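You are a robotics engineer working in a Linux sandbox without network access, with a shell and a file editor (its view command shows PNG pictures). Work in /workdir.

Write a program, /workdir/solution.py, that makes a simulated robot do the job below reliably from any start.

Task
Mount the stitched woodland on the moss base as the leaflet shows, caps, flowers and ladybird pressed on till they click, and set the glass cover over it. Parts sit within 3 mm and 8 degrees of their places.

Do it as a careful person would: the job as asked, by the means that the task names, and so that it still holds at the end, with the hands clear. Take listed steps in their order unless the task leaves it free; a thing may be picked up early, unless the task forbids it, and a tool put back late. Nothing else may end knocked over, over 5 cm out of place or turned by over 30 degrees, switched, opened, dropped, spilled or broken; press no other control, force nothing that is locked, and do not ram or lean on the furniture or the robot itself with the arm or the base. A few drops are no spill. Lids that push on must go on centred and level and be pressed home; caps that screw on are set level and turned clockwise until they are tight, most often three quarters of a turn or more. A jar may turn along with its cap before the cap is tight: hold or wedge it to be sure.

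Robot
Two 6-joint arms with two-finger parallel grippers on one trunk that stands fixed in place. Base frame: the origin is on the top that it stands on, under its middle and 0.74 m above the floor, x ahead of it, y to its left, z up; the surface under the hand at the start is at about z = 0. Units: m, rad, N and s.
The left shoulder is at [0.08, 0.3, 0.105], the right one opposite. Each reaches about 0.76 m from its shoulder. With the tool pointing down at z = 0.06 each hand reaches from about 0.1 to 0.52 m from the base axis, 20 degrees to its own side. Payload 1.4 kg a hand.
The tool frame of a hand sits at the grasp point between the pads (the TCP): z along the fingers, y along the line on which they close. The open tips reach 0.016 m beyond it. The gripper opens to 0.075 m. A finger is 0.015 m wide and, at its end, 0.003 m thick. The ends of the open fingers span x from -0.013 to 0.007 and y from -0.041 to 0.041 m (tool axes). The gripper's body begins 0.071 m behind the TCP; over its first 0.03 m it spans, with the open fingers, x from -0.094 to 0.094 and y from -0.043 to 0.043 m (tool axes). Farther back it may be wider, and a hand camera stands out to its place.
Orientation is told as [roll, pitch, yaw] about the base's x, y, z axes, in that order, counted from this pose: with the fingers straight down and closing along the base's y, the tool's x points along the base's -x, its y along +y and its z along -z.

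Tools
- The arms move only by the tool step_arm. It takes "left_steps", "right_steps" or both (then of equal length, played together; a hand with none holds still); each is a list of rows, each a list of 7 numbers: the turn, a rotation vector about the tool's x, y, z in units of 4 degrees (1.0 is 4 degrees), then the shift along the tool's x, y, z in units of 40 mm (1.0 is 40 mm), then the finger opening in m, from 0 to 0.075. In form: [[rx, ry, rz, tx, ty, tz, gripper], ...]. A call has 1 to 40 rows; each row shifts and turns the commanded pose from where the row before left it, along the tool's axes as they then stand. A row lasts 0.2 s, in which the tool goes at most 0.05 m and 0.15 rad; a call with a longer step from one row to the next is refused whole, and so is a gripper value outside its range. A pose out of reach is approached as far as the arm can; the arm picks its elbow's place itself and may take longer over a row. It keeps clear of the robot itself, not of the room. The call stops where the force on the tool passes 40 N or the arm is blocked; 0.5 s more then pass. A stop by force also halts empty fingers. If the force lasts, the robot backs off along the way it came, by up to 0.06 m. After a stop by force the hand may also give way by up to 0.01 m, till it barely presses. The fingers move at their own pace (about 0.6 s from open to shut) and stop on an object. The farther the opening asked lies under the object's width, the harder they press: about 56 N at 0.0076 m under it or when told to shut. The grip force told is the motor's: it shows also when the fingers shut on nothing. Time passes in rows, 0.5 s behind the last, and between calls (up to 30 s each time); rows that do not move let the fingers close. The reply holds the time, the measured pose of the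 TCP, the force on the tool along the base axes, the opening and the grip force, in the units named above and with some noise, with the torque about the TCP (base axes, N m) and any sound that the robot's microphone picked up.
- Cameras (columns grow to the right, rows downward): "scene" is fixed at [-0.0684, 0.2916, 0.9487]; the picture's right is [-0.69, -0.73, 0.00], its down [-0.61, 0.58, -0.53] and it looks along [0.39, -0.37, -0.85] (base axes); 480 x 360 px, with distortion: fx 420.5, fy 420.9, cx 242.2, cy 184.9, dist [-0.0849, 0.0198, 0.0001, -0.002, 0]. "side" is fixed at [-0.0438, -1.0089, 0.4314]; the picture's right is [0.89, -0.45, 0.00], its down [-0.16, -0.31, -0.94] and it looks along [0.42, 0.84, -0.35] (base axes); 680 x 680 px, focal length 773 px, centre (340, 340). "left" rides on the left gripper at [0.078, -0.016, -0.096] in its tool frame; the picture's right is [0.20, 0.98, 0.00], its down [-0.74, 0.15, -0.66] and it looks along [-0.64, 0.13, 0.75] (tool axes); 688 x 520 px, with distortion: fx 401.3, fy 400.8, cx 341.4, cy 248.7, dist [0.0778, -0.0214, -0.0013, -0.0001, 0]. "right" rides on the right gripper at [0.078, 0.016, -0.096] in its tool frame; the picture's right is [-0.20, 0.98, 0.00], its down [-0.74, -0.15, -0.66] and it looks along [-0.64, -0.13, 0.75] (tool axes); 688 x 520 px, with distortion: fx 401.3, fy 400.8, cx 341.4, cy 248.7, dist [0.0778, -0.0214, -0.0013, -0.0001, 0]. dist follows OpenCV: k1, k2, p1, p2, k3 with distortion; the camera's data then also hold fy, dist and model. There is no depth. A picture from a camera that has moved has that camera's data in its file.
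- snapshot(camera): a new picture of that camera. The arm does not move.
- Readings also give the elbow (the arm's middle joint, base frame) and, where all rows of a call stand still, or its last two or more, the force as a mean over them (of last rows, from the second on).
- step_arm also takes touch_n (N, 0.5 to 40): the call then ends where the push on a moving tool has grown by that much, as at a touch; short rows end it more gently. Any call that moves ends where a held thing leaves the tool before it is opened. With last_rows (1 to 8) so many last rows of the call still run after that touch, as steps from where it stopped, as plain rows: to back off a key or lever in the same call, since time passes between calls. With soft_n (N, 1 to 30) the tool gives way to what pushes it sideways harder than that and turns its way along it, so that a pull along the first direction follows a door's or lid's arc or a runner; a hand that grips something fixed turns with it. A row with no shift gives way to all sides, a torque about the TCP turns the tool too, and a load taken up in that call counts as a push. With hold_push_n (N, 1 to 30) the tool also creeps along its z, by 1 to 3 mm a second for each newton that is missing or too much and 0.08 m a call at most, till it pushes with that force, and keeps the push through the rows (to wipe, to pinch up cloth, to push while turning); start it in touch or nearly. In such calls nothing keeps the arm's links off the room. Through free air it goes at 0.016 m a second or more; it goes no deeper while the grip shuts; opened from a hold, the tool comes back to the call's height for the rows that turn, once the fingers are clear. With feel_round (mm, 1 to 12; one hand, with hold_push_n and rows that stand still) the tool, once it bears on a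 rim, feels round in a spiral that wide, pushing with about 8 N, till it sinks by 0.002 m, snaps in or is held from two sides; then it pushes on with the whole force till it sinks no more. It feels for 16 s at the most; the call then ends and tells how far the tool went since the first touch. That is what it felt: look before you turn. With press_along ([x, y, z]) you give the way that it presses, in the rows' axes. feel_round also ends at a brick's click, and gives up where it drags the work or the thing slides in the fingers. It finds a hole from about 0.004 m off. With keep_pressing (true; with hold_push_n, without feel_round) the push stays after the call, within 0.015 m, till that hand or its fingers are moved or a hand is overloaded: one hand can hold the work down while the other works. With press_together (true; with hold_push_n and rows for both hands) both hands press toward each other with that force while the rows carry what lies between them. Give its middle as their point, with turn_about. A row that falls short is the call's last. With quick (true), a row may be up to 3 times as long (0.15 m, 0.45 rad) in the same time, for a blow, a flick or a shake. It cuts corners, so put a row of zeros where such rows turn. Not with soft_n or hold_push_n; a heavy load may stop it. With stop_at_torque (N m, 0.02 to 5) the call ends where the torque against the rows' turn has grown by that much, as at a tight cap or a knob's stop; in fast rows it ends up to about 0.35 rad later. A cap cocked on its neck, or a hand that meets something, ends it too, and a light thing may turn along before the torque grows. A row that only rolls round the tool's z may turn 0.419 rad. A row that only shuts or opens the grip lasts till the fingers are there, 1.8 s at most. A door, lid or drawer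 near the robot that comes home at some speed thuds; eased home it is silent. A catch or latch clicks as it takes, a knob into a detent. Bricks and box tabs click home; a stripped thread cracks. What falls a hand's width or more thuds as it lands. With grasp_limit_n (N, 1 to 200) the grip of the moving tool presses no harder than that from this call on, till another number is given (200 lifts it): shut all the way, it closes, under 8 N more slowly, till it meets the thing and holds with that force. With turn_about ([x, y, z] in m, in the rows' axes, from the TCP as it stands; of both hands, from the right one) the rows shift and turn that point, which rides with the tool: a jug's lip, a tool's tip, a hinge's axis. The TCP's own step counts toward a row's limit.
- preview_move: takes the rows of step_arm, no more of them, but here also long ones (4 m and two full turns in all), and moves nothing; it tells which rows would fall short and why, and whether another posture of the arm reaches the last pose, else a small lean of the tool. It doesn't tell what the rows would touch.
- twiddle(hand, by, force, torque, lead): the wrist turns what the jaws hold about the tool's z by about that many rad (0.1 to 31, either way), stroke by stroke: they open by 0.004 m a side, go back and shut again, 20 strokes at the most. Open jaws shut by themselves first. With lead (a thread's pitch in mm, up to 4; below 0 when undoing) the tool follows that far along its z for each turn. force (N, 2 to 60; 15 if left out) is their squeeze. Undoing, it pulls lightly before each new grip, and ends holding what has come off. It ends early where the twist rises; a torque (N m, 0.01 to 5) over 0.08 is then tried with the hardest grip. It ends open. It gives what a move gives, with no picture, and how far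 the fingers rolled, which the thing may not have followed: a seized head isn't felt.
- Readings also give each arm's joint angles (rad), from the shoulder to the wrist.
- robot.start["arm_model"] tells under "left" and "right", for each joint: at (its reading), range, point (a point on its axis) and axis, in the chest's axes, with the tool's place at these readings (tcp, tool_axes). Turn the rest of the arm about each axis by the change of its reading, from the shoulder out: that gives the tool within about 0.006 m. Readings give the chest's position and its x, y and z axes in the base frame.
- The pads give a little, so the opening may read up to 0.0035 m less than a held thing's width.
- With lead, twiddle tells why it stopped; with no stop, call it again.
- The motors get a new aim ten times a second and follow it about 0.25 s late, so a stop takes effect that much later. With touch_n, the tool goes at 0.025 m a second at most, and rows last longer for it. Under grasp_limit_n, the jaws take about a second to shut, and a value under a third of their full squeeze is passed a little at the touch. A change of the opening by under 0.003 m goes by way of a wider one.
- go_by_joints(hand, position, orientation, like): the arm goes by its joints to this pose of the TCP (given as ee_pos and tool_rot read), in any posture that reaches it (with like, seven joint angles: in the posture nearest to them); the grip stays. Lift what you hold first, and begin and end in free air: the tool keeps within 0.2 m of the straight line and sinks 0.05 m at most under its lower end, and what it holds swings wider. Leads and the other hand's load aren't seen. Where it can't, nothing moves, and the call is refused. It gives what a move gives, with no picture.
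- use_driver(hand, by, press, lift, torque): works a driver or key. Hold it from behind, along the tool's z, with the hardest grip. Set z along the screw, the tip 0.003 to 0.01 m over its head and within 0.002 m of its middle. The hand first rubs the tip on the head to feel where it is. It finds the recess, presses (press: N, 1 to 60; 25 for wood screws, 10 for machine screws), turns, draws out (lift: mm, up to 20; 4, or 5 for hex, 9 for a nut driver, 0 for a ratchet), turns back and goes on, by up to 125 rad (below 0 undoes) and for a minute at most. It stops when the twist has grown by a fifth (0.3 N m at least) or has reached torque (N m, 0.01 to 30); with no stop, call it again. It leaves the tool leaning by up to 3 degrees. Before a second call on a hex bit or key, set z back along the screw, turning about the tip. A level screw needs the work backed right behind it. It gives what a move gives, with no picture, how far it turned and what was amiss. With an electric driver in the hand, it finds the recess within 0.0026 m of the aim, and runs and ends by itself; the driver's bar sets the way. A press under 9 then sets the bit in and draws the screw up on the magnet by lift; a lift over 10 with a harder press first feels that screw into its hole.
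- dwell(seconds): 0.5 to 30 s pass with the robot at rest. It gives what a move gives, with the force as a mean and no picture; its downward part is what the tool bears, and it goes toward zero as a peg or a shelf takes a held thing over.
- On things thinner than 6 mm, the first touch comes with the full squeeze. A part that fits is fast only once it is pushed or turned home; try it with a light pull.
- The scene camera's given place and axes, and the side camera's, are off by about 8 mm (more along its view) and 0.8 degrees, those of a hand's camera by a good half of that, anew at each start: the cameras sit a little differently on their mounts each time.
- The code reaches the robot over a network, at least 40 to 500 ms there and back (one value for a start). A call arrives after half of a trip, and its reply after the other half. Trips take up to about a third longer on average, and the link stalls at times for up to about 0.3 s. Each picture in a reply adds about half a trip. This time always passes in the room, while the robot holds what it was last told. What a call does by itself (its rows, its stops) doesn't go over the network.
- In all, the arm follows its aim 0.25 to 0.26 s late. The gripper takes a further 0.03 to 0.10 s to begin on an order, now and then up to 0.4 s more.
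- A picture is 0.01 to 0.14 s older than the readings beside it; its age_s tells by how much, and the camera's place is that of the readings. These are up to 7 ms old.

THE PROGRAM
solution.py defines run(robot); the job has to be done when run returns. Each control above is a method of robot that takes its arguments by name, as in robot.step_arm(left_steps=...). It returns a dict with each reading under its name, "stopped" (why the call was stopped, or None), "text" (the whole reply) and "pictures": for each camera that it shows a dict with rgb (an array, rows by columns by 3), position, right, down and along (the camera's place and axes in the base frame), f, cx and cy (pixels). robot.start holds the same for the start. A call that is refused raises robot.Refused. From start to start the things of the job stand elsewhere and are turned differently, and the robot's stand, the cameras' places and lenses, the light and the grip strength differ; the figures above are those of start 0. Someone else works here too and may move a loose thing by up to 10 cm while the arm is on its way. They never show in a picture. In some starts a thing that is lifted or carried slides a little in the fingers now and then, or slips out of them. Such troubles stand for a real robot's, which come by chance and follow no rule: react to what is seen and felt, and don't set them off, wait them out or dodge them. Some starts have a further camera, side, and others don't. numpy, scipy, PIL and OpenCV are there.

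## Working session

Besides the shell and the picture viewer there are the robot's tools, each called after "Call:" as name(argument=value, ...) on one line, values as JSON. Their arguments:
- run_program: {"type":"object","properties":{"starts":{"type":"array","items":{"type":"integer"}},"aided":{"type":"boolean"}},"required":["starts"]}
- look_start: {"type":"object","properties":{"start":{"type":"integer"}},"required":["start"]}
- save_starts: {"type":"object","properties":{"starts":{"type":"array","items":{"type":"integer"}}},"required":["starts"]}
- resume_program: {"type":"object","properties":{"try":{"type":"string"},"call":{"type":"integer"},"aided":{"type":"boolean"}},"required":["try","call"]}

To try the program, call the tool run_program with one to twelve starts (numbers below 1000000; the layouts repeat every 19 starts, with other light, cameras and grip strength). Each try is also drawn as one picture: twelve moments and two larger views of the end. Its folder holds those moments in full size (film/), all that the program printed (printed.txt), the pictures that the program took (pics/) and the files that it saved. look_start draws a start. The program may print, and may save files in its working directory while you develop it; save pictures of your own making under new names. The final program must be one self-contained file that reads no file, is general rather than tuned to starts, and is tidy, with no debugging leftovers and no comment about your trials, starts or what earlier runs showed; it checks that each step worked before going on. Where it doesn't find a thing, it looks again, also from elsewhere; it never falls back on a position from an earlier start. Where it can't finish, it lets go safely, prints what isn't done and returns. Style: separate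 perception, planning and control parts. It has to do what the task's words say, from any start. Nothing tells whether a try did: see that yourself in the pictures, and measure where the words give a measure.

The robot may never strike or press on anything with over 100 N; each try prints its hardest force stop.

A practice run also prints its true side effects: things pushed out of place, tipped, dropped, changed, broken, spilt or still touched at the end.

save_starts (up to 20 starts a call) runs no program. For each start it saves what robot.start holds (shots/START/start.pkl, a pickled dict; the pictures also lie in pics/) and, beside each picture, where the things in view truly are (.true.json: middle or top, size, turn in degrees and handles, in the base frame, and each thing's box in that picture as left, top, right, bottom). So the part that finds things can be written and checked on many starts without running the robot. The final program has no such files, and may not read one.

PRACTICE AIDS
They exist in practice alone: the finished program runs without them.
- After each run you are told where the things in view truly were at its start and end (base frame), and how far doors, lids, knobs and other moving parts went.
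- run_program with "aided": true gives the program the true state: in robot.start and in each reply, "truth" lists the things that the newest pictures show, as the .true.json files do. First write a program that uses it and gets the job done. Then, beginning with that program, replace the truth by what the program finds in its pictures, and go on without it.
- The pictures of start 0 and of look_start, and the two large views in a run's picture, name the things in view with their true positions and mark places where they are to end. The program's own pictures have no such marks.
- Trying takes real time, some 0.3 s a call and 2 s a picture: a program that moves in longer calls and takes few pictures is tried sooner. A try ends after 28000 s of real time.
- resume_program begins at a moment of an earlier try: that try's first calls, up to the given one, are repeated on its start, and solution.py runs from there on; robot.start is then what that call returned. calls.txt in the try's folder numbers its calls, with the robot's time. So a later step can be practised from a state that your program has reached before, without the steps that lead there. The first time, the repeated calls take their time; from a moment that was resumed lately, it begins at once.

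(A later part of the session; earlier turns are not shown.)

View /workdir/v/a.png

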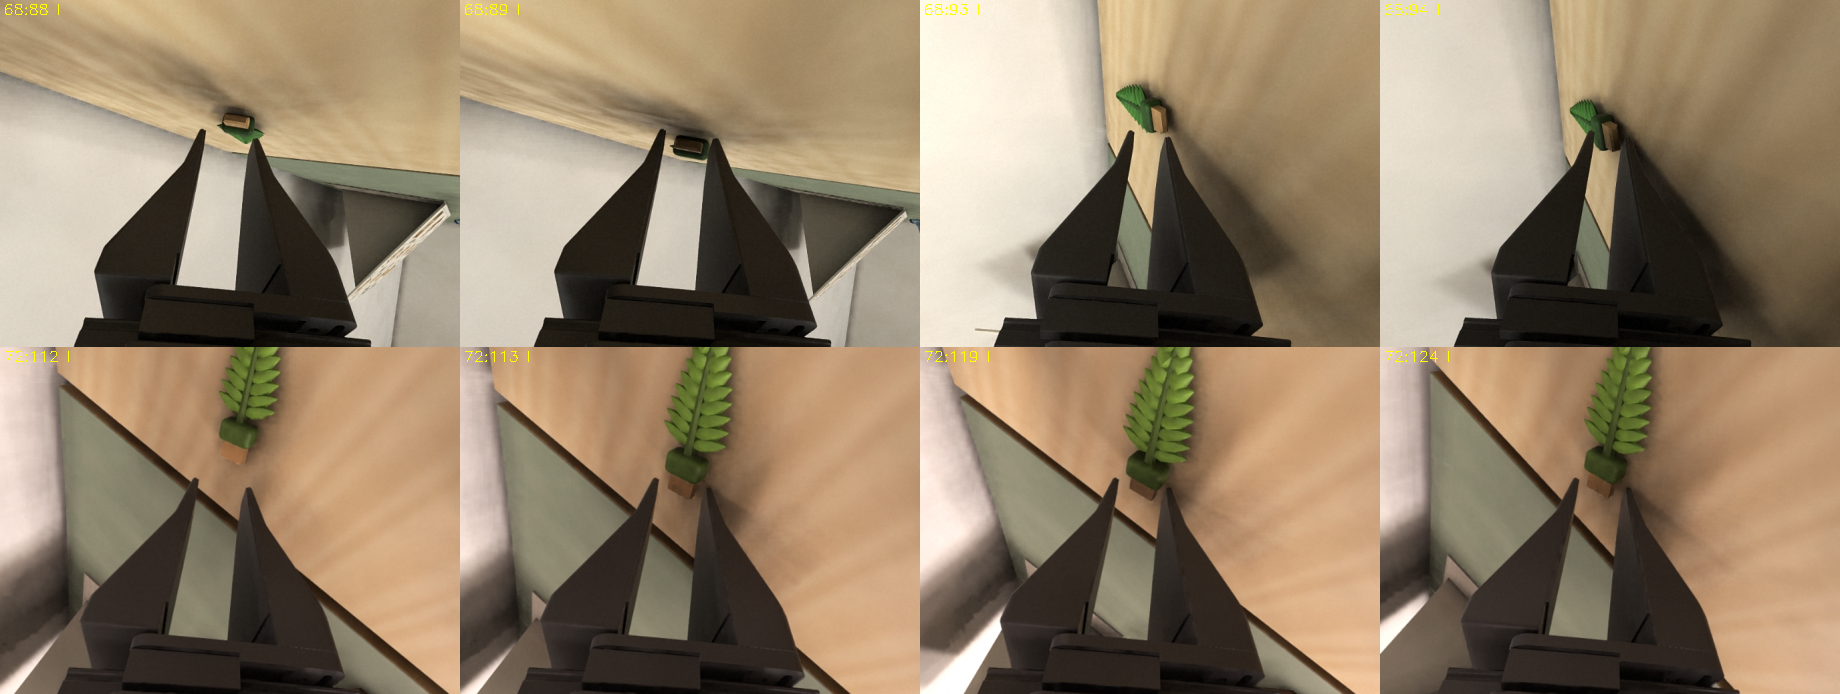

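```bash
cd /workdir; cat src/62_grips.py
```

```text
# =============================================================================================
# Planning: grips, and how a part gets from where it lies to its seat
# =============================================================================================

GRIP_PITCHES = DEG * np.r_[-160, -140, -125, -110:111:10, 125, 140, 160, 180]
HANDOVER_COST, SET_DOWN_COST = 4.0, 3.0
PUSH_LIFT = 0.04 * Z


@dataclass(eq=False)
class Grip:
    """A way of holding a shape."""
    pose: np.ndarray                 # the tool's pose in the shape's frame
    width: float
    retreat: np.ndarray              # the tool's step back to where the fingers are clear
    cost: float = 0.0                # how poorly it holds
    mounting_cost: float = 0.0       # how poorly it serves to put the part in its seat
    leeway: float = 0.0              # how much of the planned gaps it may use up


def present_grip(hand):
    """The grip in which a hand has its load, which is never quite the planned one."""
    return replace(hand.grip, pose=inverse(hand.hold), cost=0.0, leeway=3 * MM)


@dataclass(eq=False)
class Reach:
    """How a hand takes or leaves a part in some grip at some place."""
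    cost: float = np.inf
    tool: np.ndarray = None
    opening: float = FULL_OPENING
    rise: float = 0.0                # how much higher than the grip says the fingers stay


def grip_places(shape):
    """Where the pads may close on a shape: x, z, turn about z, width (mm, degrees), two costs."""
    top = shape.height / MM
    return {
        "acorn": [(0, 21.5, 0, 19.4, 0, 0), (0, 2, 0, 8, 0.3, np.inf)],
        "stalk": [(0, z, 0, 13.3, 0.01 * abs(z - 45), 0) for z in np.arange(top - 14, 30, -16)]
                 + [(0, 15, 0, 17, 0.5, 1), (0, 2, 0, 8, 0.5, np.inf)],
        "stem": [(0, z, 0, 9.8, 0, 0) for z in {28, top - 25}]
                + [(0, top - 14, 0, 13.2, 0.5, 0), (0, 2, 0, 8, 0.5, np.inf)],
        "fern": [(0, z, 0, 5.6, 0.004 * z, 0.01 * z) for z in (38, 50, top - 18)]
                + [(0, z, 90, 20, 0, 0) for z in (14.5, 17.5)]
                + [(0, 18, 0, 12, 0, 0), (0, 2, 0, 5, 0.3, np.inf), (0, 2, 90, 14, 0.8, np.inf),
                   (0, 37, 90, 29, 2, np.inf)],
        "snail": [(-2.5, 27, a, 13.4, 0, 0) for a in (0, 180)]
                 + [(0, 1.5, a, 14 if a % 180 else 5, 0.3, np.inf) for a in (0, 90, 180, 270)]
                 + [(-2.2, 28, a, 19, 1.0, 1.0) for a in (90, 270)],
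        "cap": [(0, 7, 0, 2 * shape.corners[:, 0].max() / MM, 0, 0)],
        "flower": [(0, 11, 0, 28.6, 0, 0), (0, 2, 0, 22, 1.5, 1.0)],
        "ladybird": [(0, 7, 0, 18, 0, 0)],
        "cover": [(0, 168, 0, 27, 0, 0)],
    }[shape.kind]


def sight_cost(tool, best_slant):
    """How poorly the camera of a tool, posed in a shape's frame, sees the shape's foot."""
    camera = tool @ CAMERA_MOUNT[1]
    slant = np.arctan2(np.cross(tool[:3, 1], -Z) @ camera[:3, 3], camera[2, 3])
    _, down, along = inverse(camera)[:3, 3]
    return min(((slant - best_slant) / (22 * DEG)) ** 2, 10) + 20 * (down < -0.5 * along)


@lru_cache(maxsize=None)
def grips_of(shape):
    """The grips in which the pads close on the intended place and nothing else is in the way."""
    grips = []
    slant = DEG * (28 if shape.height > 0.04 else 18)
    for (x, z, spin, width, *costs), pitch in itertools.product(grip_places(shape), GRIP_PITCHES):
        depth = MM * (11 if shape.snaps_on or z < 5 else 9 if shape.has_peg else 5)
        pose = (shift(MM * np.array([x, 0, z])) @ turn_z(spin * DEG) @ turn_y(pitch) @ TOOL_DOWN
                @ shift(-Z * depth))
        across, side, along = apply(inverse(pose), shape.skin).T
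        between = (along < 0.0175) & (across < 0.0088) & (across > along - 0.0225)
        body = hand_balls(0, width * MM + 2 * MM)
        if np.all(abs(side[between]) < (width / 2 + 1) * MM) \
                and shape.gaps(placed(pose, body[body[:, 2] < -0.03])).min() > 0:
            extent = along[abs(across) < 0.013].min() - MM
            grips.append(Grip(pose, width * MM, shift(-Z * min(0.026 - extent, 0.06)), costs[0],
                              costs[1] + (shape.kind != "cover") * sight_cost(pose, slant)))
    return grips


def mishap_costs(part, tools):
    """How closely the tool poses repeat those at which the part gave trouble."""
    return sum(2 * np.exp(-(norm(tools[:, :3, 3] - tool[:3, 3], axis=1) / 0.1) ** 2
                          - (norm(tools[:, :3, :3] - tool[:3, :3], axis=(1, 2)) / 0.5) ** 2)
               for pair in part.mishaps for tool in pair)


def grip_variants(shape, grips, is_loose):
    """For each grip, the tool poses in the shape's frame that lead to it; and how askew these are.

    A loose part turns to suit the fingers as they close.
    """
    spins = shape.spins(is_loose)
    leans = DEG * np.array([0, -10, 10, -20, 20] if is_loose and shape.has_peg else [0])
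    tools = (spins[:, None] @ np.array([grip.pose for grip in grips])[:, None, None]
             @ about(PADS, turn_x(leans)))
    askew = 4 * abs(spins[:, 1, :1]) * (not shape.is_round) + 7 * abs(leans)
    return tools.reshape(len(grips), -1, 4, 4), askew.ravel()


def cramp_costs(space, postures, width, ground_slack, leeway):
    """How cramped the hand, opened round that width, is on each row of postures."""
    balls = replace(space.hand, load=None, opening=width + 7 * MM).balls(postures)
    doubt = 0.04 * (norm(balls[..., :3] - balls[..., :1, :3], axis=-1) - width).clip(0)
    heights = balls[..., 2] - balls[..., 3]
    lowest = heights < heights.min(-1, keepdims=True) + 0.01
    gaps = (space.gaps(balls, ground_slack * lowest) - doubt).min((1, 2)) + leeway
    folded = np.maximum(1 - space.hand.own_gap(postures, balls).min(1) / 0.02, 0)
    costs = 4 * MM / np.maximum(gaps, MM) + 4 * folded ** 2
    free = (gaps > MM) & (folded < 1.7) & (self_gap(space.hand.side, postures).min(1) > 4 * MM)
    return np.where(free, costs, np.inf), gaps


def is_marginal(space, postures):
    """For each row of postures, whether a hold that is a little askew puts one out of reach."""
    sways = about(PADS, turn_y([-3 * DEG, 3 * DEG]))
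    tools = space.hand.kinematics.tool(postures)[:, :, None] @ sways
    return np.isnan(space.postures(tools)).any((1, 2, 3))


def plan_reaches(scene, hand, part, pose, grips, ignore=()):
    """For each grip, the best way of taking or leaving the part at the pose."""
    shape, space = part.shape, Space.at_best(scene, hand, [part, *ignore])
    foot = scene.ground_distance(apply(pose, shape.corners)).min()
    tools, askew = grip_variants(shape, grips, pose is part.pose and abs(foot) < 8 * MM)
    foot = foot if abs(foot) < 8 * MM else 0

    reaches = []
    for grip, some in zip(grips, pose @ tools):
        # Finger tips that would meet the ground take the part higher up.
        most_rise = (5.2 if shape.has_peg else 3.5) * MM + grip.leeway
        heights = scene.ground_distance(apply(some, finger_corners(grip.width + 8 * MM)))
        rises = np.maximum(foot - heights.min(1), 0)
        some = shift(Z * rises[:, None]) @ some
        scooping = (rises > 0) * some[:, 2, 1] ** 4
        costs = (grip.cost + askew + 0.8 * angle_between(some[:, :3, 2], -Z) ** 2 + 8 * scooping
                 + 2 * (rises / most_rise) ** 2 + mishap_costs(part, some))
        order = np.argsort(costs)
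        order = order[(rises[order] < most_rise) & (some[order, 2, 2] < 0.1)]
        best = Reach()
        for batch in np.split(order, range(24, len(order), 24)):
            if not len(batch) or costs[batch[0]] > best.cost:
                break
            stages = [some[batch] @ shift(share * grip.retreat[:3, 3]) for share in (0, 0.5, 1)]
            postures = space.postures(np.stack(stages + [shift(shape.lift) @ some[batch]], 1))
            room = joint_room(postures).min(1)
            batch, postures, room = batch[room > 0], postures[room > 0], room[room > 0]
            cramps, gaps = cramp_costs(space, postures, grip.width, 4 * MM - foot, grip.leeway)
            if pose is not part.pose and not grip.leeway:
                cramps += 6 * is_marginal(space, postures)
            haul = 3 * hand.bears_weight * norm((postures[:, 0] - hand.q) * JOINT_LEVERS, axis=1)
            for k, total, gap in zip(batch, costs[batch] + cramps + haul + 0.08 / room, gaps):
                if total < best.cost:
                    best = Reach(total, some[k], grip.width + 6 * MM + min(gap, 0.012), rises[k])
        reaches.append(best)
    return reaches


def costs_of(reaches):
    return np.array([reach.cost for reach in reaches])


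@lru_cache(maxsize=None)
def pairing_costs(shape, side, grip):
    """For one hand's grip, how awkward each grip and spin of the other hand is at the same time."""
    grips, spins = grips_of(shape), shape.spins()
    first = placed(grip.pose, hand_balls(side, grip.width + 6 * MM))
    costs = np.full((len(grips), len(spins)), np.inf)
    for k, second in enumerate(grips):
        tools = spins @ second.pose
        apart = tools[:, :3, 2] @ grip.pose[:3, 2] < 0.2
        if shape.is_round:
            apart[1::2] = False
        if apart.any():
            balls = np.vstack([hand_balls(-side, second.width)[:2 * len(FINGER_BALLS)],
                               hand_balls(-side, second.width + 0.016)])
            doubt = 0.2 * np.maximum(-balls[:, 2] - 0.01, 0)
            gap = np.maximum((ball_gaps(placed(tools[apart], balls), first) - doubt).min(1), 1e-6)
            costs[k, apart] = np.where(gap > 3 * MM, second.cost + 0.01 / gap, np.inf)
    return costs


def plan_meeting(scene, giver, offset, rng):
    """A posture of the giver, in mid-air, at which the other tool can be at the offset from its own."""
    taker = replace(scene.other(giver), opening=FULL_OPENING)
    count = 6000
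    tools = (shift(rng.uniform([0.2, -0.15, 0.14], [0.5, 0.15, 0.38], (count, 3)))
             @ turn_z(rng.uniform(-np.pi, np.pi, count)) @ turn_y(np.arccos(rng.uniform(-1, 1, count)))
             @ turn_z(rng.uniform(-np.pi, np.pi, count)))[:, None]
    spaces = Space.at_best(scene, giver), Space.at_best(scene, taker)
    stages = shift([0 * Z, -0.045 * Z])
    giving, taking = spaces[0].postures(tools @ stages), spaces[1].postures(tools @ offset @ stages)
    room = np.minimum(joint_room(giving), joint_room(taking)).min(1)
    for k in np.argsort(-room)[:60]:
        if room[k] > 0.1 and spaces[0].clearance(giving[k]).min() > TRAVEL_GAP \
                and spaces[1].clearance(taking[k]).min() > TRAVEL_GAP:
            return giving[k, 0]
    return None


def rate_spots(scene, part, spots, hands):
    """For resting poses on the table, how unhandy they are for the hands, and their free room."""
    places, balls = apply(spots, part.shape.middle), placed(spots, part.shape.balls)
    room = np.min([Space.at_best(scene, hands[0], [part]).gaps(balls, 1.0),
                   scene.table_room(balls[..., :3].reshape(-1, 3)).reshape(len(spots), -1)
                   - balls[..., 3], stand_distance(balls[..., :3]) / 2 - balls[..., 3]], (0, 2))
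    costs = np.max([abs(norm((places - swivel_point(hand.side))[:, :2], axis=1) - 0.3)
                    for hand in hands], 0)
    return costs - 5 * np.minimum(room, 0.035), room


def free_spots(scene, part, rest, hands, rng, shun=None):
    """Resting poses on the table, clear of other things and handy for the hands, best first."""
    count = 800
    spots = (shift(rng.uniform([0.12, -0.7, 0], [0.55, 0.7, 0], (count, 3)))
             @ turn_z(rng.uniform(-np.pi, np.pi, count)) @ rest)
    costs, room = rate_spots(scene, part, spots, hands)
    if shun is not None:
        costs -= 3 * np.minimum(norm(apply(spots, part.shape.middle) - shun, axis=1),
                                0.12 + part.shape.height)
    order = np.argsort(costs)
    return spots[order[room[order] > 0.012]]


@dataclass
class Push:
    """How the tips of the fingers slide a part over the table."""
    hand: Hand
    opening: float
    start: np.ndarray                # the tool's poses
    end: np.ndarray
    spot: np.ndarray                 # where the part should come to lie
    cost: float                      # how cramped the hand is on the way


def pushing_attitudes(outward, is_open, count, rng):
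    """Random attitudes of a tool that pushes along x, given the heading away from its arm.

    Open fingers steer a part between them; shut ones may lean any way, and so reach farther.
    """
    if is_open:
        return (turn_z(np.pi * rng.integers(2, size=count)) @ turn_y(rng.uniform(-0.8, 0.8, count))
                @ turn_x(rng.uniform(-0.1, 0.1, count)) @ TOOL_DOWN)
    return (turn_z(rng.normal(outward, 0.5)) @ turn_y(rng.uniform(-1.25, 0.5, count))
            @ turn_z(rng.uniform(-2, 2, count)) @ TOOL_DOWN)


def plan_pushes(scene, hand, part, is_open, rng):
    """Pushes that bring the part to a handier place, best first."""
    count = 3000
    frames = shift(part.middle * [1, 1, 0]) @ turn_z(rng.uniform(-np.pi, np.pi, count))
    steps = frames[:, :3, 0] * rng.uniform(0.02, 0.1, (count, 1))
    ahead, aside, _ = np.moveaxis(apply(inverse(frames) @ part.pose, part.shape.skin[::7]), -1, 0)
    openings = np.clip(np.ptp(aside, axis=1) / 2 * is_open, 8 * MM, 0.03)
    rears = np.min(ahead * (abs(aside) < openings[:, None] / 2), 1, keepdims=True)
    openings *= is_open
    x, y, _ = -apply(inverse(frames), swivel_point(hand.side)).T
    touches = (frames @ shift(X * rears + 3 * MM * Z)
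               @ pushing_attitudes(np.arctan2(y, x), is_open, count, rng) @ shift(-16 * MM * Z))
    starts = shift(-unit(steps) * rng.uniform(0.01, 0.04, (count, 1))) @ touches
    ends, spots = shift(steps) @ touches, shift(steps) @ part.pose
    before, during = Space.at_best(scene, hand), Space.at_best(scene, hand, [part])
    postures = before.postures(np.stack([shift(PUSH_LIFT) @ starts, starts,
                                         *np.linspace(touches, ends, 5)], 1))
    valid = np.flatnonzero(joint_room(postures).min(1) > 0)
    costs, room = rate_spots(scene, part, np.array([part.pose, *spots[valid]]), [hand])
    for cost, k in sorted(zip(costs[1:], valid)):
        cramps = [cramp_costs(space, some[None], openings[k] - 7 * MM, 6 * MM, 0)[0]
                  for space, some in ((before, postures[k, :2]), (during, postures[k, 2:]))]
        way = np.linspace(part.pose, spots[k], 6)
        if cost < costs[0] + 0.02 and np.max(cramps) < np.inf \
                and rate_spots(scene, part, way, [hand])[1].min() >= min(room[0], 5 * MM):
            yield Push(hand, openings[k], starts[k], ends[k], spots[k], np.sum(cramps))


def plan_release(scene, hand, rng):
    """Where a hand that cannot bring its load to rest leaves it with the shortest way to fall."""
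    count, shape, space = 2000, hand.load.shape, Space.at_best(scene, hand)
    opening = hand.opening + 0.012
    tools = (shift(rng.uniform([0.15, -0.6, 0], [0.5, 0.6, 0], (count, 3)))
             @ turn_z(rng.uniform(-np.pi, np.pi, count)) @ turn_y(rng.uniform(0, 1.2, count))
             @ turn_z(rng.uniform(-np.pi, np.pi, count)) @ TOOL_DOWN)
    corners = np.vstack([apply(hand.hold, shape.corners), finger_corners(opening)])
    tools = shift(-Z * apply(tools, corners)[..., 2:].min(1)) @ tools
    middles = apply(tools @ hand.hold, shape.middle)
    postures = space.postures(np.stack([tools, tools @ hand.grip.retreat,
                                        shift(shape.lift) @ tools], 1))
    for k in np.argsort(middles[:, 2] - np.minimum(scene.table_room(middles), shape.height)):
        if not np.isnan(postures[k]).any():
            balls = hand.balls(postures[k])
            if min(space.gaps(balls, 0.03).min(), *hand.own_gap(postures[k], balls)) > TRAVEL_GAP:
                return Reach(0.0, tools[k], opening)
    raise NoWay(f"no place to put the {hand.load.name} down")


@dataclass
class Route:
    """The first stage of a part's way: who takes it how, and what is done with it then."""
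    cost: float = np.inf
    hand: Hand = None
    grip: Grip = None
    pick: Reach = None
    spot: np.ndarray = None          # where it is set down, if so
    takers: list = None              # the grips in which the other hand may take it over, if so


class RoutePlanner:
    """Finds the cheapest way to bring a part from where it is, held or not, to its seat."""

    def __init__(self, scene, part, rng, ignore=()):
        self.scene, self.part, self.rng, self.ignore = scene, part, rng, ignore
        self.grips, self.best = grips_of(part.shape), Route()
        self.mounting = lru_cache(self.mounting)

    def costs(self, hand, pose, grips):
        return costs_of(plan_reaches(self.scene, hand, self.part, pose, grips, self.ignore))

    def mounting(self, hand, grip=None):
        grips = [grip] if grip else self.grips
        return (self.costs(hand, self.scene.seat(self.part), grips)
                + [grip.mounting_cost for grip in grips])

    def offer(self, route, cost, **details):
        if route.cost + cost < self.best.cost:
            self.best = replace(route, cost=route.cost + cost, **details)

    def beginnings(self):
        """The ways in which a hand has, or can get, hold of the part, cheapest first."""
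        part, routes = self.part, []
        for hand in self.scene.hands.values():
            if hand.load is part:
                return [Route(0.0, hand, present_grip(hand))]
        for hand in self.scene.hands.values():
            picks = plan_reaches(self.scene, hand, part, part.pose, self.grips, self.ignore)
            routes += [Route(pick.cost + self.rng.uniform(0, 0.5 * part.failures), hand, grip, pick)
                       for grip, pick in zip(self.grips, picks) if pick.cost < np.inf]
        return sorted(routes, key=lambda route: route.cost)

    def plan(self):
        routes = self.beginnings()
        for route in routes:
            self.offer(route, self.mounting(route.hand)[self.grips.index(route.grip)] if route.pick
                       else self.mounting(route.hand, route.grip)[0])
        distinct = {(route.hand, route.grip.width, apply(route.grip.pose, PADS)[2].round(3),
                     round(route.grip.pose[2, 0])): route for route in routes[::-1]}
        for route in sorted(distinct.values(), key=lambda route: route.cost)[:8]:
            self.try_set_down(route)
            self.try_handover(route)
        return self.best

    def try_set_down(self, route):
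        """Offers to stand the part on the table, to be taken anew by either hand."""
        shape = self.part.shape
        detour = SET_DOWN_COST + 60 * shape.height * shape.has_peg
        if shape.has_peg and shape.height > 0.05:
            return
        for hand in self.scene.hands.values():
            if route.cost + detour < self.best.cost - 1 > self.mounting(hand).min() + detour:
                for spot in free_spots(self.scene, self.part, np.eye(4), [route.hand, hand],
                                       self.rng)[:3 if shape.is_round else 8]:
                    down = self.costs(route.hand, spot, [route.grip])[0]
                    if down < np.inf:
                        onward = self.costs(hand, spot, self.grips) + self.mounting(hand)
                        self.offer(route, detour + down / 2 + onward.min(), spot=spot)

    def try_handover(self, route):
        """Offers to pass the part to the other hand, which mounts it or passes it back."""
        shape, hand, other = self.part.shape, route.hand, self.scene.other(route.hand)
        if shape.kind == "cover" or route.cost + HANDOVER_COST + 1 > self.best.cost:
            return
        taking = pairing_costs(shape, hand.side, route.grip)
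        onward = self.mounting(other).copy()
        if (taking.min(1) + onward).min() > HANDOVER_COST + 2:
            for k in np.flatnonzero(taking.min(1) < np.inf):
                back = pairing_costs(shape, other.side, self.grips[k]).min(1) + self.mounting(hand)
                onward[k] = min(onward[k], HANDOVER_COST + back.min())
        totals = HANDOVER_COST + taking + onward[:, None]
        order = [np.unravel_index(k, totals.shape) for k in np.argsort(totals, None)[:12]]
        self.offer(route, totals.min(), takers=[
            replace(self.grips[k], pose=shape.spins()[spin] @ self.grips[k].pose)
            for k, spin in order if totals[k, spin] < np.inf])

    def plan_aside(self, shun):
        """The cheapest way to put the part, resting as it does, down well away from a point."""
        part = self.part
        rest = min(part.shape.rests, key=lambda rest: abs(rest[2, 2] - part.pose[2, 2])
                   + 0.1 * abs(rest[2, 1] - part.pose[2, 1]))
        for route in self.beginnings()[:4]:
            for spot in free_spots(self.scene, part, rest, [route.hand], self.rng, shun)[:4]:
                self.offer(route, self.costs(route.hand, spot, [route.grip])[0], spot=spot)
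        return self.best

    def plan_push(self, worst=np.inf):
        """The push after which the part is easiest to pick up, at the worst cost or less; or None."""
        for is_open in (True, False):
            pushes = [push for hand in self.scene.hands.values() for push in itertools.islice(
                plan_pushes(self.scene, hand, self.part, is_open, self.rng), 0, 30, 3)]
            costs = [min(self.costs(push.hand, push.spot, self.grips).min(), 30) + 2 * push.cost
                     for push in pushes]
            if pushes and min(costs) <= worst:
                return pushes[np.argmin(costs)]
        return None
```

```bash
cd /workdir; cat src/20_arm_model.py; sed -n 1,75p src/60_paths.py
```

```text
# =============================================================================================
# Models: the arms
# =============================================================================================

SIDES = {"left": 1, "right": -1}
UPPER_ARM, FOREARM, WRIST_LINK = 0.264, np.array([0.245, 0.0, 0.060]), 0.074
SHOULDER_OFFSET = 0.02
WRIST_TO_TOOL = turn_y(np.pi / 2) @ shift([0.044, 0.0, 0.1664])
TOOL_DOWN = turn_y(np.pi)
FULL_OPENING = 0.075
PADS = 0.010 * Z                     # where the fingers hold a part, in the tool's frame

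# Joints, alike for both arms: swivel, shoulder, elbow, wrist pitch, wrist yaw, roll.
JOINT_LOW = np.array([-2.58, -1.535, 0.035, -1.535, -1.535, -2.059])
JOINT_HIGH = np.array([2.58, 2.059, 3.054, 1.535, 1.535, 2.059])

PARKED, ASIDE = np.array([[0.8, -0.3, 1.35, 1.3, 0, 0], [1.5, 0, 1.2, 1.3, 0, 0]])   # left arm

CAMERA_MOUNT = {1: shift([0.0783, -0.01625, -0.09625]) @ turn([-0.5993, -0.4881, 1.3047]),
                -1: shift([0.0783, 0.01625, -0.09625]) @ turn([-0.5150, -0.6328, 1.6903])}


def swivel_point(side):
    return np.array([0.06, 0.3 * side, 0.105])


def mirrored(side, q):
    """A posture of the left arm, as the arm of the given side takes it."""
    return q * [side, 1, 1, 1, side, side]


def link_frames(side, q):
    """Frames of upper arm, forearm, wrist link and tool for joint angles q (may be a batch)."""
    q = np.moveaxis(np.asarray(q, float), -1, 0)
    upper = shift(swivel_point(side)) @ turn_z(q[0]) @ shift(X * SHOULDER_OFFSET) @ turn_y(q[1])
    fore = upper @ shift(Z * UPPER_ARM) @ turn_y(q[2] - np.pi / 2)
    wrist = fore @ shift(FOREARM) @ turn_y(q[3])
    tool = wrist @ shift(X * WRIST_LINK) @ turn_z(q[4]) @ turn_x(q[5]) @ WRIST_TO_TOOL
    return upper, fore, wrist, tool


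def forward(side, q):
    return link_frames(side, q)[3]


def backward(side, tool):
    """Elbow-up joint angles for tool pose(s); NaN where the arm is too short."""
    flange = tool @ inverse(WRIST_TO_TOOL)
    w = flange[..., :3, 3] - swivel_point(side)
    swivel = np.arctan2(w[..., 1], w[..., 0])
    local = turn_z(-swivel) @ flange
    yaw = np.arcsin(np.clip(local[..., 1, 0], -1, 1))
    pitch = np.arctan2(-local[..., 2, 0], local[..., 0, 0])
    rest = turn_z(-yaw) @ turn_y(-pitch) @ local
    roll = np.arctan2(rest[..., 2, 1], rest[..., 1, 1])
    out = np.hypot(w[..., 0], w[..., 1]) - SHOULDER_OFFSET - WRIST_LINK * np.cos(pitch)
    up = w[..., 2] + WRIST_LINK * np.sin(pitch)
    fore = norm(FOREARM)
    cosine = (out ** 2 + up ** 2 - UPPER_ARM ** 2 - fore ** 2) / (2 * UPPER_ARM * fore)
    bend = np.arccos(np.where(abs(cosine) < 1, cosine, np.nan))
    shoulder = np.arctan2(out, up) - np.arctan2(fore * np.sin(bend),
                                                UPPER_ARM + fore * np.cos(bend))
    elbow = bend + np.arctan2(FOREARM[2], FOREARM[0])
    return np.stack([swivel, shoulder, elbow, pitch - shoulder - elbow + np.pi / 2, yaw, roll], -1)


def gravity_torques(q):
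    """Torque of the arm's own weight about each joint, in N m."""
    upper, fore, wrist, tool = link_frames(1, q)
    centre = apply(wrist, X * WRIST_LINK)
    weights = [(13.7, apply(upper, Z * UPPER_ARM / 2)), (9.8, apply(fore, FOREARM / 2)),
               (4.6, apply(wrist, [0.0555, 0, 0.05])), (10.8, apply(tool, [-0.0376, 0, -0.1187]))]
    hinges = [(frame[..., :3, 3], frame[..., :3, 1]) for frame in (upper, fore, wrist)]
    hinges.append((centre, wrist[..., :3, 2]))
    torques = np.zeros(np.shape(q))
    for j, (point, axis) in enumerate(hinges):
        moment = sum(weight * (place - point) for weight, place in weights[j:])
        torques[..., j + 1] = axis[..., 1] * moment[..., 0] - axis[..., 0] * moment[..., 1]
    return torques


class Kinematics:
    """Where a hand and its camera truly are, given the motors' angles.

    The errors are joint offsets, sag under gravity, a shift and lean of the whole arm, and the
    camera's seat on its mount.  They are given in units of their expected spread.
    """

    USUAL = MM * np.r_[[0] * 6,  1.1, 2, 6, 13,  0, 0, -4,  0, -17.5,  0, 0, -1,  0, 0, 0]
    SPREAD = MM * np.r_[15, 10, 40, 35, 30, 45,  0.6, 4, 5, 5,  3, 3, 2,  3, 4,  4, 3, 4,  4, 4, 4]

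    def __init__(self, side, errors=None):
        self.side = side
        self.errors = np.zeros(len(self.SPREAD)) if errors is None else errors
        e = self.USUAL + self.errors * self.SPREAD
        self.offsets = e[:6]
        self.sag = np.r_[0, e[6:10], 0]
        self.stand = shift(e[10:13]) @ about(swivel_point(side), turn([e[13], e[14], 0]))
        self.mount = shift(e[15:18]) @ CAMERA_MOUNT[side] @ turn(e[18:21])

    def frames(self, q, torques=None):
        torques = gravity_torques(q) if torques is None else torques
        angles = q + self.offsets + self.sag * torques
        return [self.stand @ frame for frame in link_frames(self.side, angles)]

    def tool(self, q, torques=None):
        return self.frames(q, torques)[3]

    def motors(self, tool):
        """Motor angles that bring the tool to the pose(s); NaN where it is out of reach."""
        angles = backward(self.side, inverse(self.stand) @ tool) - self.offsets
        q = angles - self.sag * gravity_torques(angles)
        return angles - self.sag * gravity_torques(q)

    def jacobian(self, q, point):
        """How a point given in the tool's frame moves with each joint."""
        places = apply(self.tool(q + np.eye(7, 6) * 1e-5), point)
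        return (places[:6] - places[6]).T / 1e-5


def joint_room(q):
    """How far the joints are from their ends and from singular postures; negative if beyond."""
    wrist = apply(link_frames(1, q)[2], X * WRIST_LINK) - swivel_point(1)
    outward = wrist[..., 0] * np.cos(q[..., 0]) + wrist[..., 1] * np.sin(q[..., 0])
    room = np.minimum(q - JOINT_LOW, JOINT_HIGH - q).min(-1)
    return np.nan_to_num(np.minimum(room, np.minimum(q[..., 2] - 0.5, 4 * outward - 0.2)), nan=-1.0)


# The robot's bulk, as balls (x, y, z, radius).  A finger's y counts from its gripping face.
FINGER_BALLS = MM * np.array([
    [5, 1.6, 14.5, 1.7], [-2, 1.6, 14.5, 1.7], [4, 2.5, 7, 2.7], [-2, 2.5, 7, 2.7],
    [-8, 2.5, 7, 2.7], [3, 3.5, -2, 3.7], [-6, 3.5, -2, 3.7], [-15, 3.5, -2, 3.7],
    [2, 4.5, -13, 5], [-11, 4.5, -13, 5], [-24, 4.5, -13, 5], [0, 7, -26, 7.5], [-16, 7, -26, 7.5],
    [-33, 7, -26, 7.5], [-3, 11, -42, 11], [-24, 11, -42, 11], [-46, 11, -42, 11],
    [-4, 15, -60, 15], [-32, 15, -60, 15], [-60, 15, -54, 15], [-86, 15, -60, 15]])
PALM_BALLS = MM * np.array(
    [[x, y, -78, 18] for x in (-8, -44, -82) for y in (-33, -11, 11, 33)]
    + [[-44, 0, z, 35] for z in (-105, -135, -166, -195)]
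    + [[x, 0, -119, 13] for x in (0, 20, 40, 60)])
LINK_BALLS = (np.array([[0, 0, z, 0.05] for z in np.linspace(0.12, UPPER_ARM, 4)]),
              np.array([[x, 0, FOREARM[2], 0.046] for x in np.linspace(0.03, FOREARM[0], 6)]),
              np.array([[0.03, 0, 0.035, 0.04], [0.065, 0, 0.075, 0.048], [0.07, 0, 0.1, 0.04]]))


def finger_corners(opening):
    return np.array([[x, side * (opening / 2 + y), 16 * MM]
                     for x in (-3.5 * MM, 6.5 * MM) for y in (0, 3 * MM) for side in (1, -1)])


def hand_balls(side, opening):
    finger = FINGER_BALLS + [0, opening / 2, 0, 0]
    camera = [0.086, -0.016 * side, -0.107, 0.024]
    return np.vstack([finger, finger * [1, -1, 1, 1], PALM_BALLS, camera])


def placed(pose, balls):
    """Balls moved by a pose or by a batch of poses."""
    centres = apply(pose, balls[:, :3])
    return np.concatenate([centres, np.broadcast_to(balls[:, 3:], centres.shape[:-1] + (1,))], -1)


def ball_gaps(balls, others):
    """For each of the balls, its gap to the nearest of the others."""
    squares = (np.sum(balls[..., :3] ** 2, -1)[..., None] + np.sum(others[:, :3] ** 2, -1)
               - 2 * balls[..., :3] @ others[:, :3].T)
    return (np.sqrt(np.maximum(squares, 0)) - others[:, 3]).min(-1) - balls[..., 3]


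def prism_distance(outside, above):
    """Distance to an upright solid, from how far points are outside its outline and over it."""
    return np.where((outside > 0) & (above > 0), np.hypot(outside, above),
                    np.maximum(outside, above))


def stand_distance(points):
    """How far points are from the zone round its own stand that the robot keeps out of."""
    x, y, z = np.moveaxis(points, -1, 0)
    feet = prism_distance(np.hypot(x - 0.06, abs(y) - 0.3) - 0.05, z - 0.10)
    mast = (np.hypot(x + 0.32 * np.maximum(z - 0.06, 0), y)
            - np.interp(z, [0.079, 0.08, 0.3, 0.65], [0.045, 0.035, 0.035, 0.15]))
    plates = prism_distance(prism_distance(abs(x - 0.06) - 0.042, abs(abs(y) - 0.3) - 0.106),
                            z - 0.026)
    return np.minimum(feet, np.minimum(plates, mast) - 0.01)


def self_gap(side, q):
    """The gap between a hand and its own upper arm."""
    upper, _, _, tool = link_frames(side, q)
    balls = hand_balls(side, FULL_OPENING / 2)
    x, y, z = np.moveaxis(apply(inverse(upper) @ tool, balls[:, :3]), -1, 0)
    distance = np.sqrt(x ** 2 + y ** 2 + (z - np.clip(z, 0, UPPER_ARM)) ** 2)
    return (distance - 0.05 - balls[:, 3]).min(-1)


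# =============================================================================================
# Planning: free space, paths and points of view
# =============================================================================================

JOINT_MARGIN = 0.05
TRAVEL_GAP = 0.02
JOINT_LEVERS = np.array([0.45, 0.45, 0.35, 0.26, 0.2, 0.14])


class Trouble(Exception):
    """A step could not be planned, or did not turn out as planned."""


class NoWay(Trouble):
    """There is no free path."""


class Lost(Trouble):
    """A part is not where it was believed to be."""

    def __init__(self, message, part):
        super().__init__(message)
        self.part = part


class Slipped(Trouble):
    """A part does not lie in the hand as it was believed to."""


class BaseMoved(Trouble):
    """The base is not where it was believed to be."""


class Space:
    """The room that one hand, in the given state, has among everything else."""

    def __init__(self, scene, hand, ignore=(), other=None, berth=0.0):
        self.scene, self.hand = scene, hand
        other = other or scene.other(hand)
        balls, links = other.balls(other.q) + [0, 0, 0, berth], sum(map(len, LINK_BALLS))
        self.groups = [balls[:-links], balls[-links:] + [0, 0, 0, 0.025]]
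        self.groups += [placed(part.pose, part.shape.balls) for part in scene.resting()
                        if part not in ignore]
        self.bounds = []
        for group in self.groups:
            middle = (group[:, :3].min(0) + group[:, :3].max(0)) / 2
            self.bounds.append((middle, np.max(norm(group[:, :3] - middle, axis=1) + group[:, 3])))

    @classmethod
    def at_best(cls, scene, hand, ignore=()):
        """The room that the hand has once the other one has gone aside."""
        other = scene.other(hand)
        return cls(scene, hand, ignore, replace(other, q=mirrored(other.side, ASIDE), load=None))

    def gaps(self, balls, ground_slack=0.0):
        """For each ball, its gap to the nearest obstacle; exact up to a few centimetres."""
        flat = balls.reshape(-1, 4)
        raised = flat[:, :3] + Z * np.reshape(ground_slack, (-1, 1))
        gaps = np.minimum(self.scene.ground_distance(raised),
                          self.scene.stranger_distance(flat[:, :3])) - flat[:, 3]
        centres, reach = flat[:, :3].copy(), flat[:, 3] + 1.5 * TRAVEL_GAP
        squares = np.sum(centres ** 2, 1)
        for group, (middle, radius) in zip(self.groups, self.bounds):
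            near = np.flatnonzero(squares - centres @ (2 * middle) + middle @ middle
                                  < (radius + reach) ** 2)
            for some in np.array_split(near, 1 + len(near) // 4000):
                gaps[some] = np.minimum(gaps[some], ball_gaps(flat[some], group))
        return gaps.reshape(balls.shape[:-1])

    def margins(self, postures):
        """For each row of joint angles, the arm's least gap to anything and its least height.

        For a heavy load, to lean counts as to come close to something.
        """
        result = np.full((len(postures), 2), -1.0)
```

```bash
cd /workdir; for d in runs/0{19,20,21,22,23}_start{11,30,49,15,34,53,72,12,31,50,69}; do [ -f $d/trace.txt ] && { echo == $d; grep -E "plan .* cost ([0-9]{2}|inf)|> slide|did not get hold.*\.$" $d/trace.txt | cut -c1-5,19-110 | head -9; }; done
```

```text
== runs/019_start30
 184  PRINT Setback: the left hand did not get hold of the short stalk.
 208  plan short stalk cost 14.2 left 8/4/-140 pick takers
 216  plan short stalk cost 11.6 left 8/4/-140 takers
 324  PRINT Setback: the left hand did not get hold of the tall stalk.
 802  plan tall fern cost 17.8 left 14/4/-140 pick takers
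 821  plan tall fern cost inf None None 
 821   plan tall fern cost inf None None 
 821   plan tall fern cost inf None None 
 821   plan tall fern cost inf None None 
== runs/019_start34
 251  plan tall fern cost 13.7 left 20/15/-100 pick takers
 263  plan tall fern cost 11.7 left 20/14/-101 takers
 308  plan short fern cost inf None None 
 308   plan short fern cost inf None None 
 308   plan short fern cost inf None None 
 308   plan short fern cost inf None None 
 308   plan short fern cost inf None None 
 308   plan short fern cost inf None None 
 308   plan short fern cost inf None None 
== runs/019_start31
 210  plan outer acorn cost inf None None 
 210   plan outer acorn cost inf None None 
 210   plan outer acorn cost inf None None 
 210   plan outer acorn cost inf None None 
 210   plan outer acorn cost inf None None 
 210   plan outer acorn cost inf None None 
 210   plan outer acorn cost inf None None 
 290  PRINT Setback: the left hand did not get hold of the snail.
 296  plan snail cost inf None None 
== runs/022_start49
 285  plan tall fern cost 17.3 left 14/2/-140 pick takers
 300  plan tall fern cost 20.3 left 14/2/-140 pick takers
 314  plan tall fern cost 21.5 left 14/2/-140 pick takers
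 335  plan short fern cost 12.6 left 20/15/-100 pick takers
 350  plan short fern cost 11.3 left 20/14/-101 takers
 469  plan tall fern cost 23.8 left 14/2/-140 pick takers
 478  PRINT Setback: the left hand did not get hold of the tall fern.
 484  plan tall fern cost inf None None 
 484   plan tall fern cost inf None None 
== runs/022_start50
 131  plan outer acorn cost 14.5 left 19/23/-125 pick takers
 144  plan outer acorn cost 13.3 left 19/22/-125 takers
 325  plan tall fern cost 12.6 left 20/15/-100 pick takers
 334  plan tall fern cost 11.5 left 20/10/-100 takers
 395  plan short fern cost 16.0 left 14/2/-125 pick takers
 407  PRINT Setback: the left hand did not get hold of the short fern.
 413  plan short fern cost 15.9 left 20/15/-100 pick takers
 422  plan short fern cost 11.4 left 20/15/-98 takers
== runs/023_start72
 276  plan tall fern cost 14.7 left 20/17/80 pick takers
 290  plan tall fern cost 11.6 left 20/13/79 takers
 355  plan short fern cost 14.7 left 14/2/90 pick takers
 367  PRINT Setback: the left hand did not get hold of the short fern.
 375  plan short fern cost 14.0 left 14/2/80 pick takers
 386  PRINT Setback: the left hand did not get hold of the short fern.
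 392  plan short fern cost 17.8 left 14/2/90 pick takers
 402  PRINT Setback: the left hand did not get hold of the short fern.
 472  plan short fern cost 18.9 left 5/2/100 pick takers
== runs/023_start69
 127  plan outer acorn cost 14.5 left 19/23/-125 pick takers
 139  plan outer acorn cost inf None None 
 212  plan outer acorn cost 14.6 left 19/23/-125 pick takers
 223  plan outer acorn cost inf None None 
 381  plan tall fern cost 12.8 left 20/15/-100 pick takers
 400  plan tall fern cost 11.5 left 20/12/-100 takers
 454  plan short fern cost 14.9 left 20/15/-100 pick takers
 463  plan short fern cost 11.4 left 20/15/-100 takers
```

```bash
cd /workdir; grep -E "> slide|> clear_way" runs/02[0-3]*/trace.txt | cut -c6-30,44-140 | head -20; cat t_push.py; cat traces.py; cat wrapper.py; grep -hE "  plan .* cost [0-9.]+ .* pick" runs/02[23]*/trace.txt | awk '{for(i=1;i<=NF;i++) if($i=="cost") c=$(i+1); b=int(c/2)*2; n[b]++} END{for(k in n) print k,n[k]}' | sort -n | tr '\n' ';'
```

```text
021_start45/trace.txt: 178  > clear_way 
021_start45/trace.txt: 177   > slide ('snail', 'left', array([-9.1, 25.2]))
021_start45/trace.txt: 189  > clear_way 
021_start45/trace.txt: 183   > slide ('snail', 'left', array([  4.1, -40.2]))
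022_start43/trace.txt: 291  > clear_way 
022_start44/trace.txt: 573  > clear_way 
022_start44/trace.txt: 585  > clear_way 
022_start47/trace.txt: 267  > clear_way 
022_start47/trace.txt: 263   > slide ('medium stalk', 'left', array([10.6, 93.2]))
022_start49/trace.txt: 488  > clear_way 
022_start49/trace.txt: 484   > slide ('tall fern', 'left', array([ 18.7, -17.8]))
022_start49/trace.txt: 496  > clear_way 
022_start49/trace.txt: 492  > clear_way 
022_start49/trace.txt: 498  > clear_way 
022_start49/trace.txt: 494  > clear_way 
022_start49/trace.txt: 491  > clear_way 
022_start49/trace.txt: 498  > clear_way 
022_start49/trace.txt: 494  > clear_way 
022_start49/trace.txt: 491  > clear_way 
022_start54/trace.txt: 403  > clear_way 
from t_route import *
for a in sys.argv[1:]:
    n,nm=a.split(':');S=getscene(int(n));p=S.part(nm.replace('_',' '));rng=np.random.default_rng(0);p.pose=shift(eval(os.environ.get("D","0*Z")))@p.pose
    for o in S.parts[:S.parts.index(p)]: o.pose=S.seat(o)
    for it in range(3):
        t=time.process_time();u=RoutePlanner(S,p,rng).plan_push()
        if u is None: print(a,'none');break
        print(a,u.hand.name,'open %.0f'%(u.opening/MM),'from',p.middle.round(3),'by',((u.spot-p.pose)[:2,3]/MM).round(),'tilt %.0f'%(angle_between(u.start[:3,2],-Z)/DEG),'cpu %.1f'%(time.process_time()-t),end=' ')
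        p.pose=u.spot;r=RoutePlanner(S,p,rng).plan();print('-> %.1f'%r.cost,r.grip and gs(r.grip))
        if r.hand: break
from tt import true_of,true_base
def truth_of(S,p):
    T=ST['truth'];B=true_base(T)
    if not T or p.pose is None: return ''
    t=true_of(T,p,p.middle)
    if not t: return ''
    if B is None or (S.bearer(p) and not S.bearer(p).mounted) or norm(p.middle-S.base[:3,3])>.25: return 'T tilt %d'%t['tilt']
    return 'T %s tilt %d'%((mm(apply(inverse(S.seat(p))@S.base@inverse(B),np.array(t['centre']))-p.shape.middle)).round(1),t['tilt'])
def hg(h): return ps(shift(-PADS)@h.hold@h.grip.pose@shift(PADS))
def off(a): return 'off %s'%mm(ST['job'].fitter.offset(a.hand)) if a.hand.load and re.search('mount|cover',ST['tag']) else ''
for m in('survey','calibrate','seek_base'): traced(Watcher,m)
traced(Watcher,'seek',lambda s,parts,*a,**k:[p.name for p in parts][:3],lambda r,s,parts,*a,**k:[(p.name,None if p.pose is None else ps(p.pose)) for p in parts][:3])
_mb=Scene.move_base
def mb(s,p): tr('base',ps(inverse(s.base)@p));_mb(s,p)
Scene.move_base=mb
noted(Watcher,'measure_load',lambda r,s,h,v:'%.2f/%.2f hold %s %s %s'%(ST['fh'],h.certainty,hg(h),off(s.arms.of[h]),truth_of(s.scene,h.load)))
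_fh=sol.fit_held
def fh(*a):
    r=_fh(*a);ST['fh']=r[1];return r
sol.fit_held=fh
_tb=Watcher.track_base
def tb(*a):
    r=_tb(*a)
    if not r: tr('NOMATCH')
    return r
Watcher.track_base=tb
traced(Handler,'pick',lambda s,a,p,*r:(a.name,p.name,ps(p.pose)))
_cf=Watcher.confirm
def cf(s,p,v,*x):
    b=p.pose;m=p.middle
    try: _cf(s,p,v,*x)
    finally: tr('confirm',p.name,'%.2f'%ST['agr'],ps(shift(-m)@p.pose@inverse(b)@shift(m)))
Watcher.confirm=cf
_ag=sol.agreement
def ag(*a,**k): ST['agr']=r=_ag(*a,**k);return r
sol.agreement=ag;ST['agr']=0
noted(Handler,'reach_round',lambda r,s,a,p,g,t:'d %s %.2f'%(mm((r-t)[:3,3]),ST['agr']))
noted(Watcher,'measure_cover',lambda r,s,h,v:'%.2f hold %s %s %s'%(ST['agr'],hg(h),off(s.arms.of[h]),truth_of(s.scene,h.load)))
noted(Arm,'press',lambda r,a,f,n:'%d %s %s %s'%(f,frc(a),off(a),'CLICKED' if a.clicked else ''))
noted(Fitter,'correct_by_touch',lambda r,s,h,v:'hold %s %s'%(hg(h),off(s.arms.of[h])));traced(Fitter,'touch_down')
noted(Fitter,'is_stuck',lambda r,s,a:str(r))
noted(Watcher,'glance_at_base',lambda r,s,a:'%s %s'%(off(a),truth_of(s.scene,a.hand.load) if a.hand.load else ''))
traced(Fitter,'mount',lambda s,a:(a.name,a.hand.load.name));traced(Fitter,'set_cover');traced(Fitter,'try_seat',lambda s,a,o:mm(o),lambda r,*a:r)
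traced(Handler,'close_on',lambda s,a,p,g,*x:(a.name,p.name,gs(g)),lambda r,s,a,*x:frc(a))
for m in('lower','let_go','set_down','hand_over','put_away'): traced(Handler,m,lambda s,a,*x:a.name)
_cs=Scene.is_seated
def cs(s,p):
    r=_cs(s,p)
    if p.pose is None or not s.has_seat(p): return r
    tr('seated',r,p.name,'%.2f'%ST['agr'],ps(shift(-p.shape.middle)@inverse(s.seat(p))@p.pose@inverse(p.shape.nearest_alike(s.seat(p),p.pose))@s.seat(p)@shift(p.shape.middle)),truth_of(s,p));return r
Scene.is_seated=cs
traced(Watcher,'check_seated')
_ins=Watcher.inspect
def ins(s,p):
    if not p: return True
    tr('> inspect',len(p));r=_ins(s,p);tr('= inspect',r);return r
Watcher.inspect=ins
noted(Arm,'glide',lambda r,a,*t,**k:'miss %s %s %s %s'%(mm(apply(a.hand.tool,PADS)-apply(t[-1],PADS)),frc(a),'push' if 'force' in k else '',off(a)))
noted(Arm,'dip',lambda r,a,p,d:'%.1f %s %s'%(d/MM,frc(a),off(a)));noted(Arm,'relax',lambda r,a:off(a))
noted(Arm,'settle',lambda r,a,t,p,*x:'miss %s'%(mm(apply(a.hand.tool,p)-apply(t,p))))
noted(Arms,'travel',lambda r,s,a,g,*x:'%s %s miss %s'%(a.name,np.round(g,2),mm(a.hand.tool[:3,3]-a.hand.kinematics.tool(g)[:3,3])))
noted(RoutePlanner,'plan',lambda r,s:s.part.name+' '+rs(r))
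noted(RoutePlanner,'plan_aside',lambda r,s,*a:s.part.name+' '+rs(r))
traced(Handler,'slide',lambda s,p,u:(p.name,u.hand.name,mm(u.spot-p.pose)[:2,3]));traced(Job,'clear_way');traced(Job,'recover',lambda s,t:str(t))
import sys;sys.path.insert(0,'/workdir')
from devrun import *
def run(robot): wrap_run(robot,cached=True,cap=70)
0 225;2 89;4 30;6 32;8 30;10 6;12 12;14 14;16 4;18 2;20 2;22 2;
```

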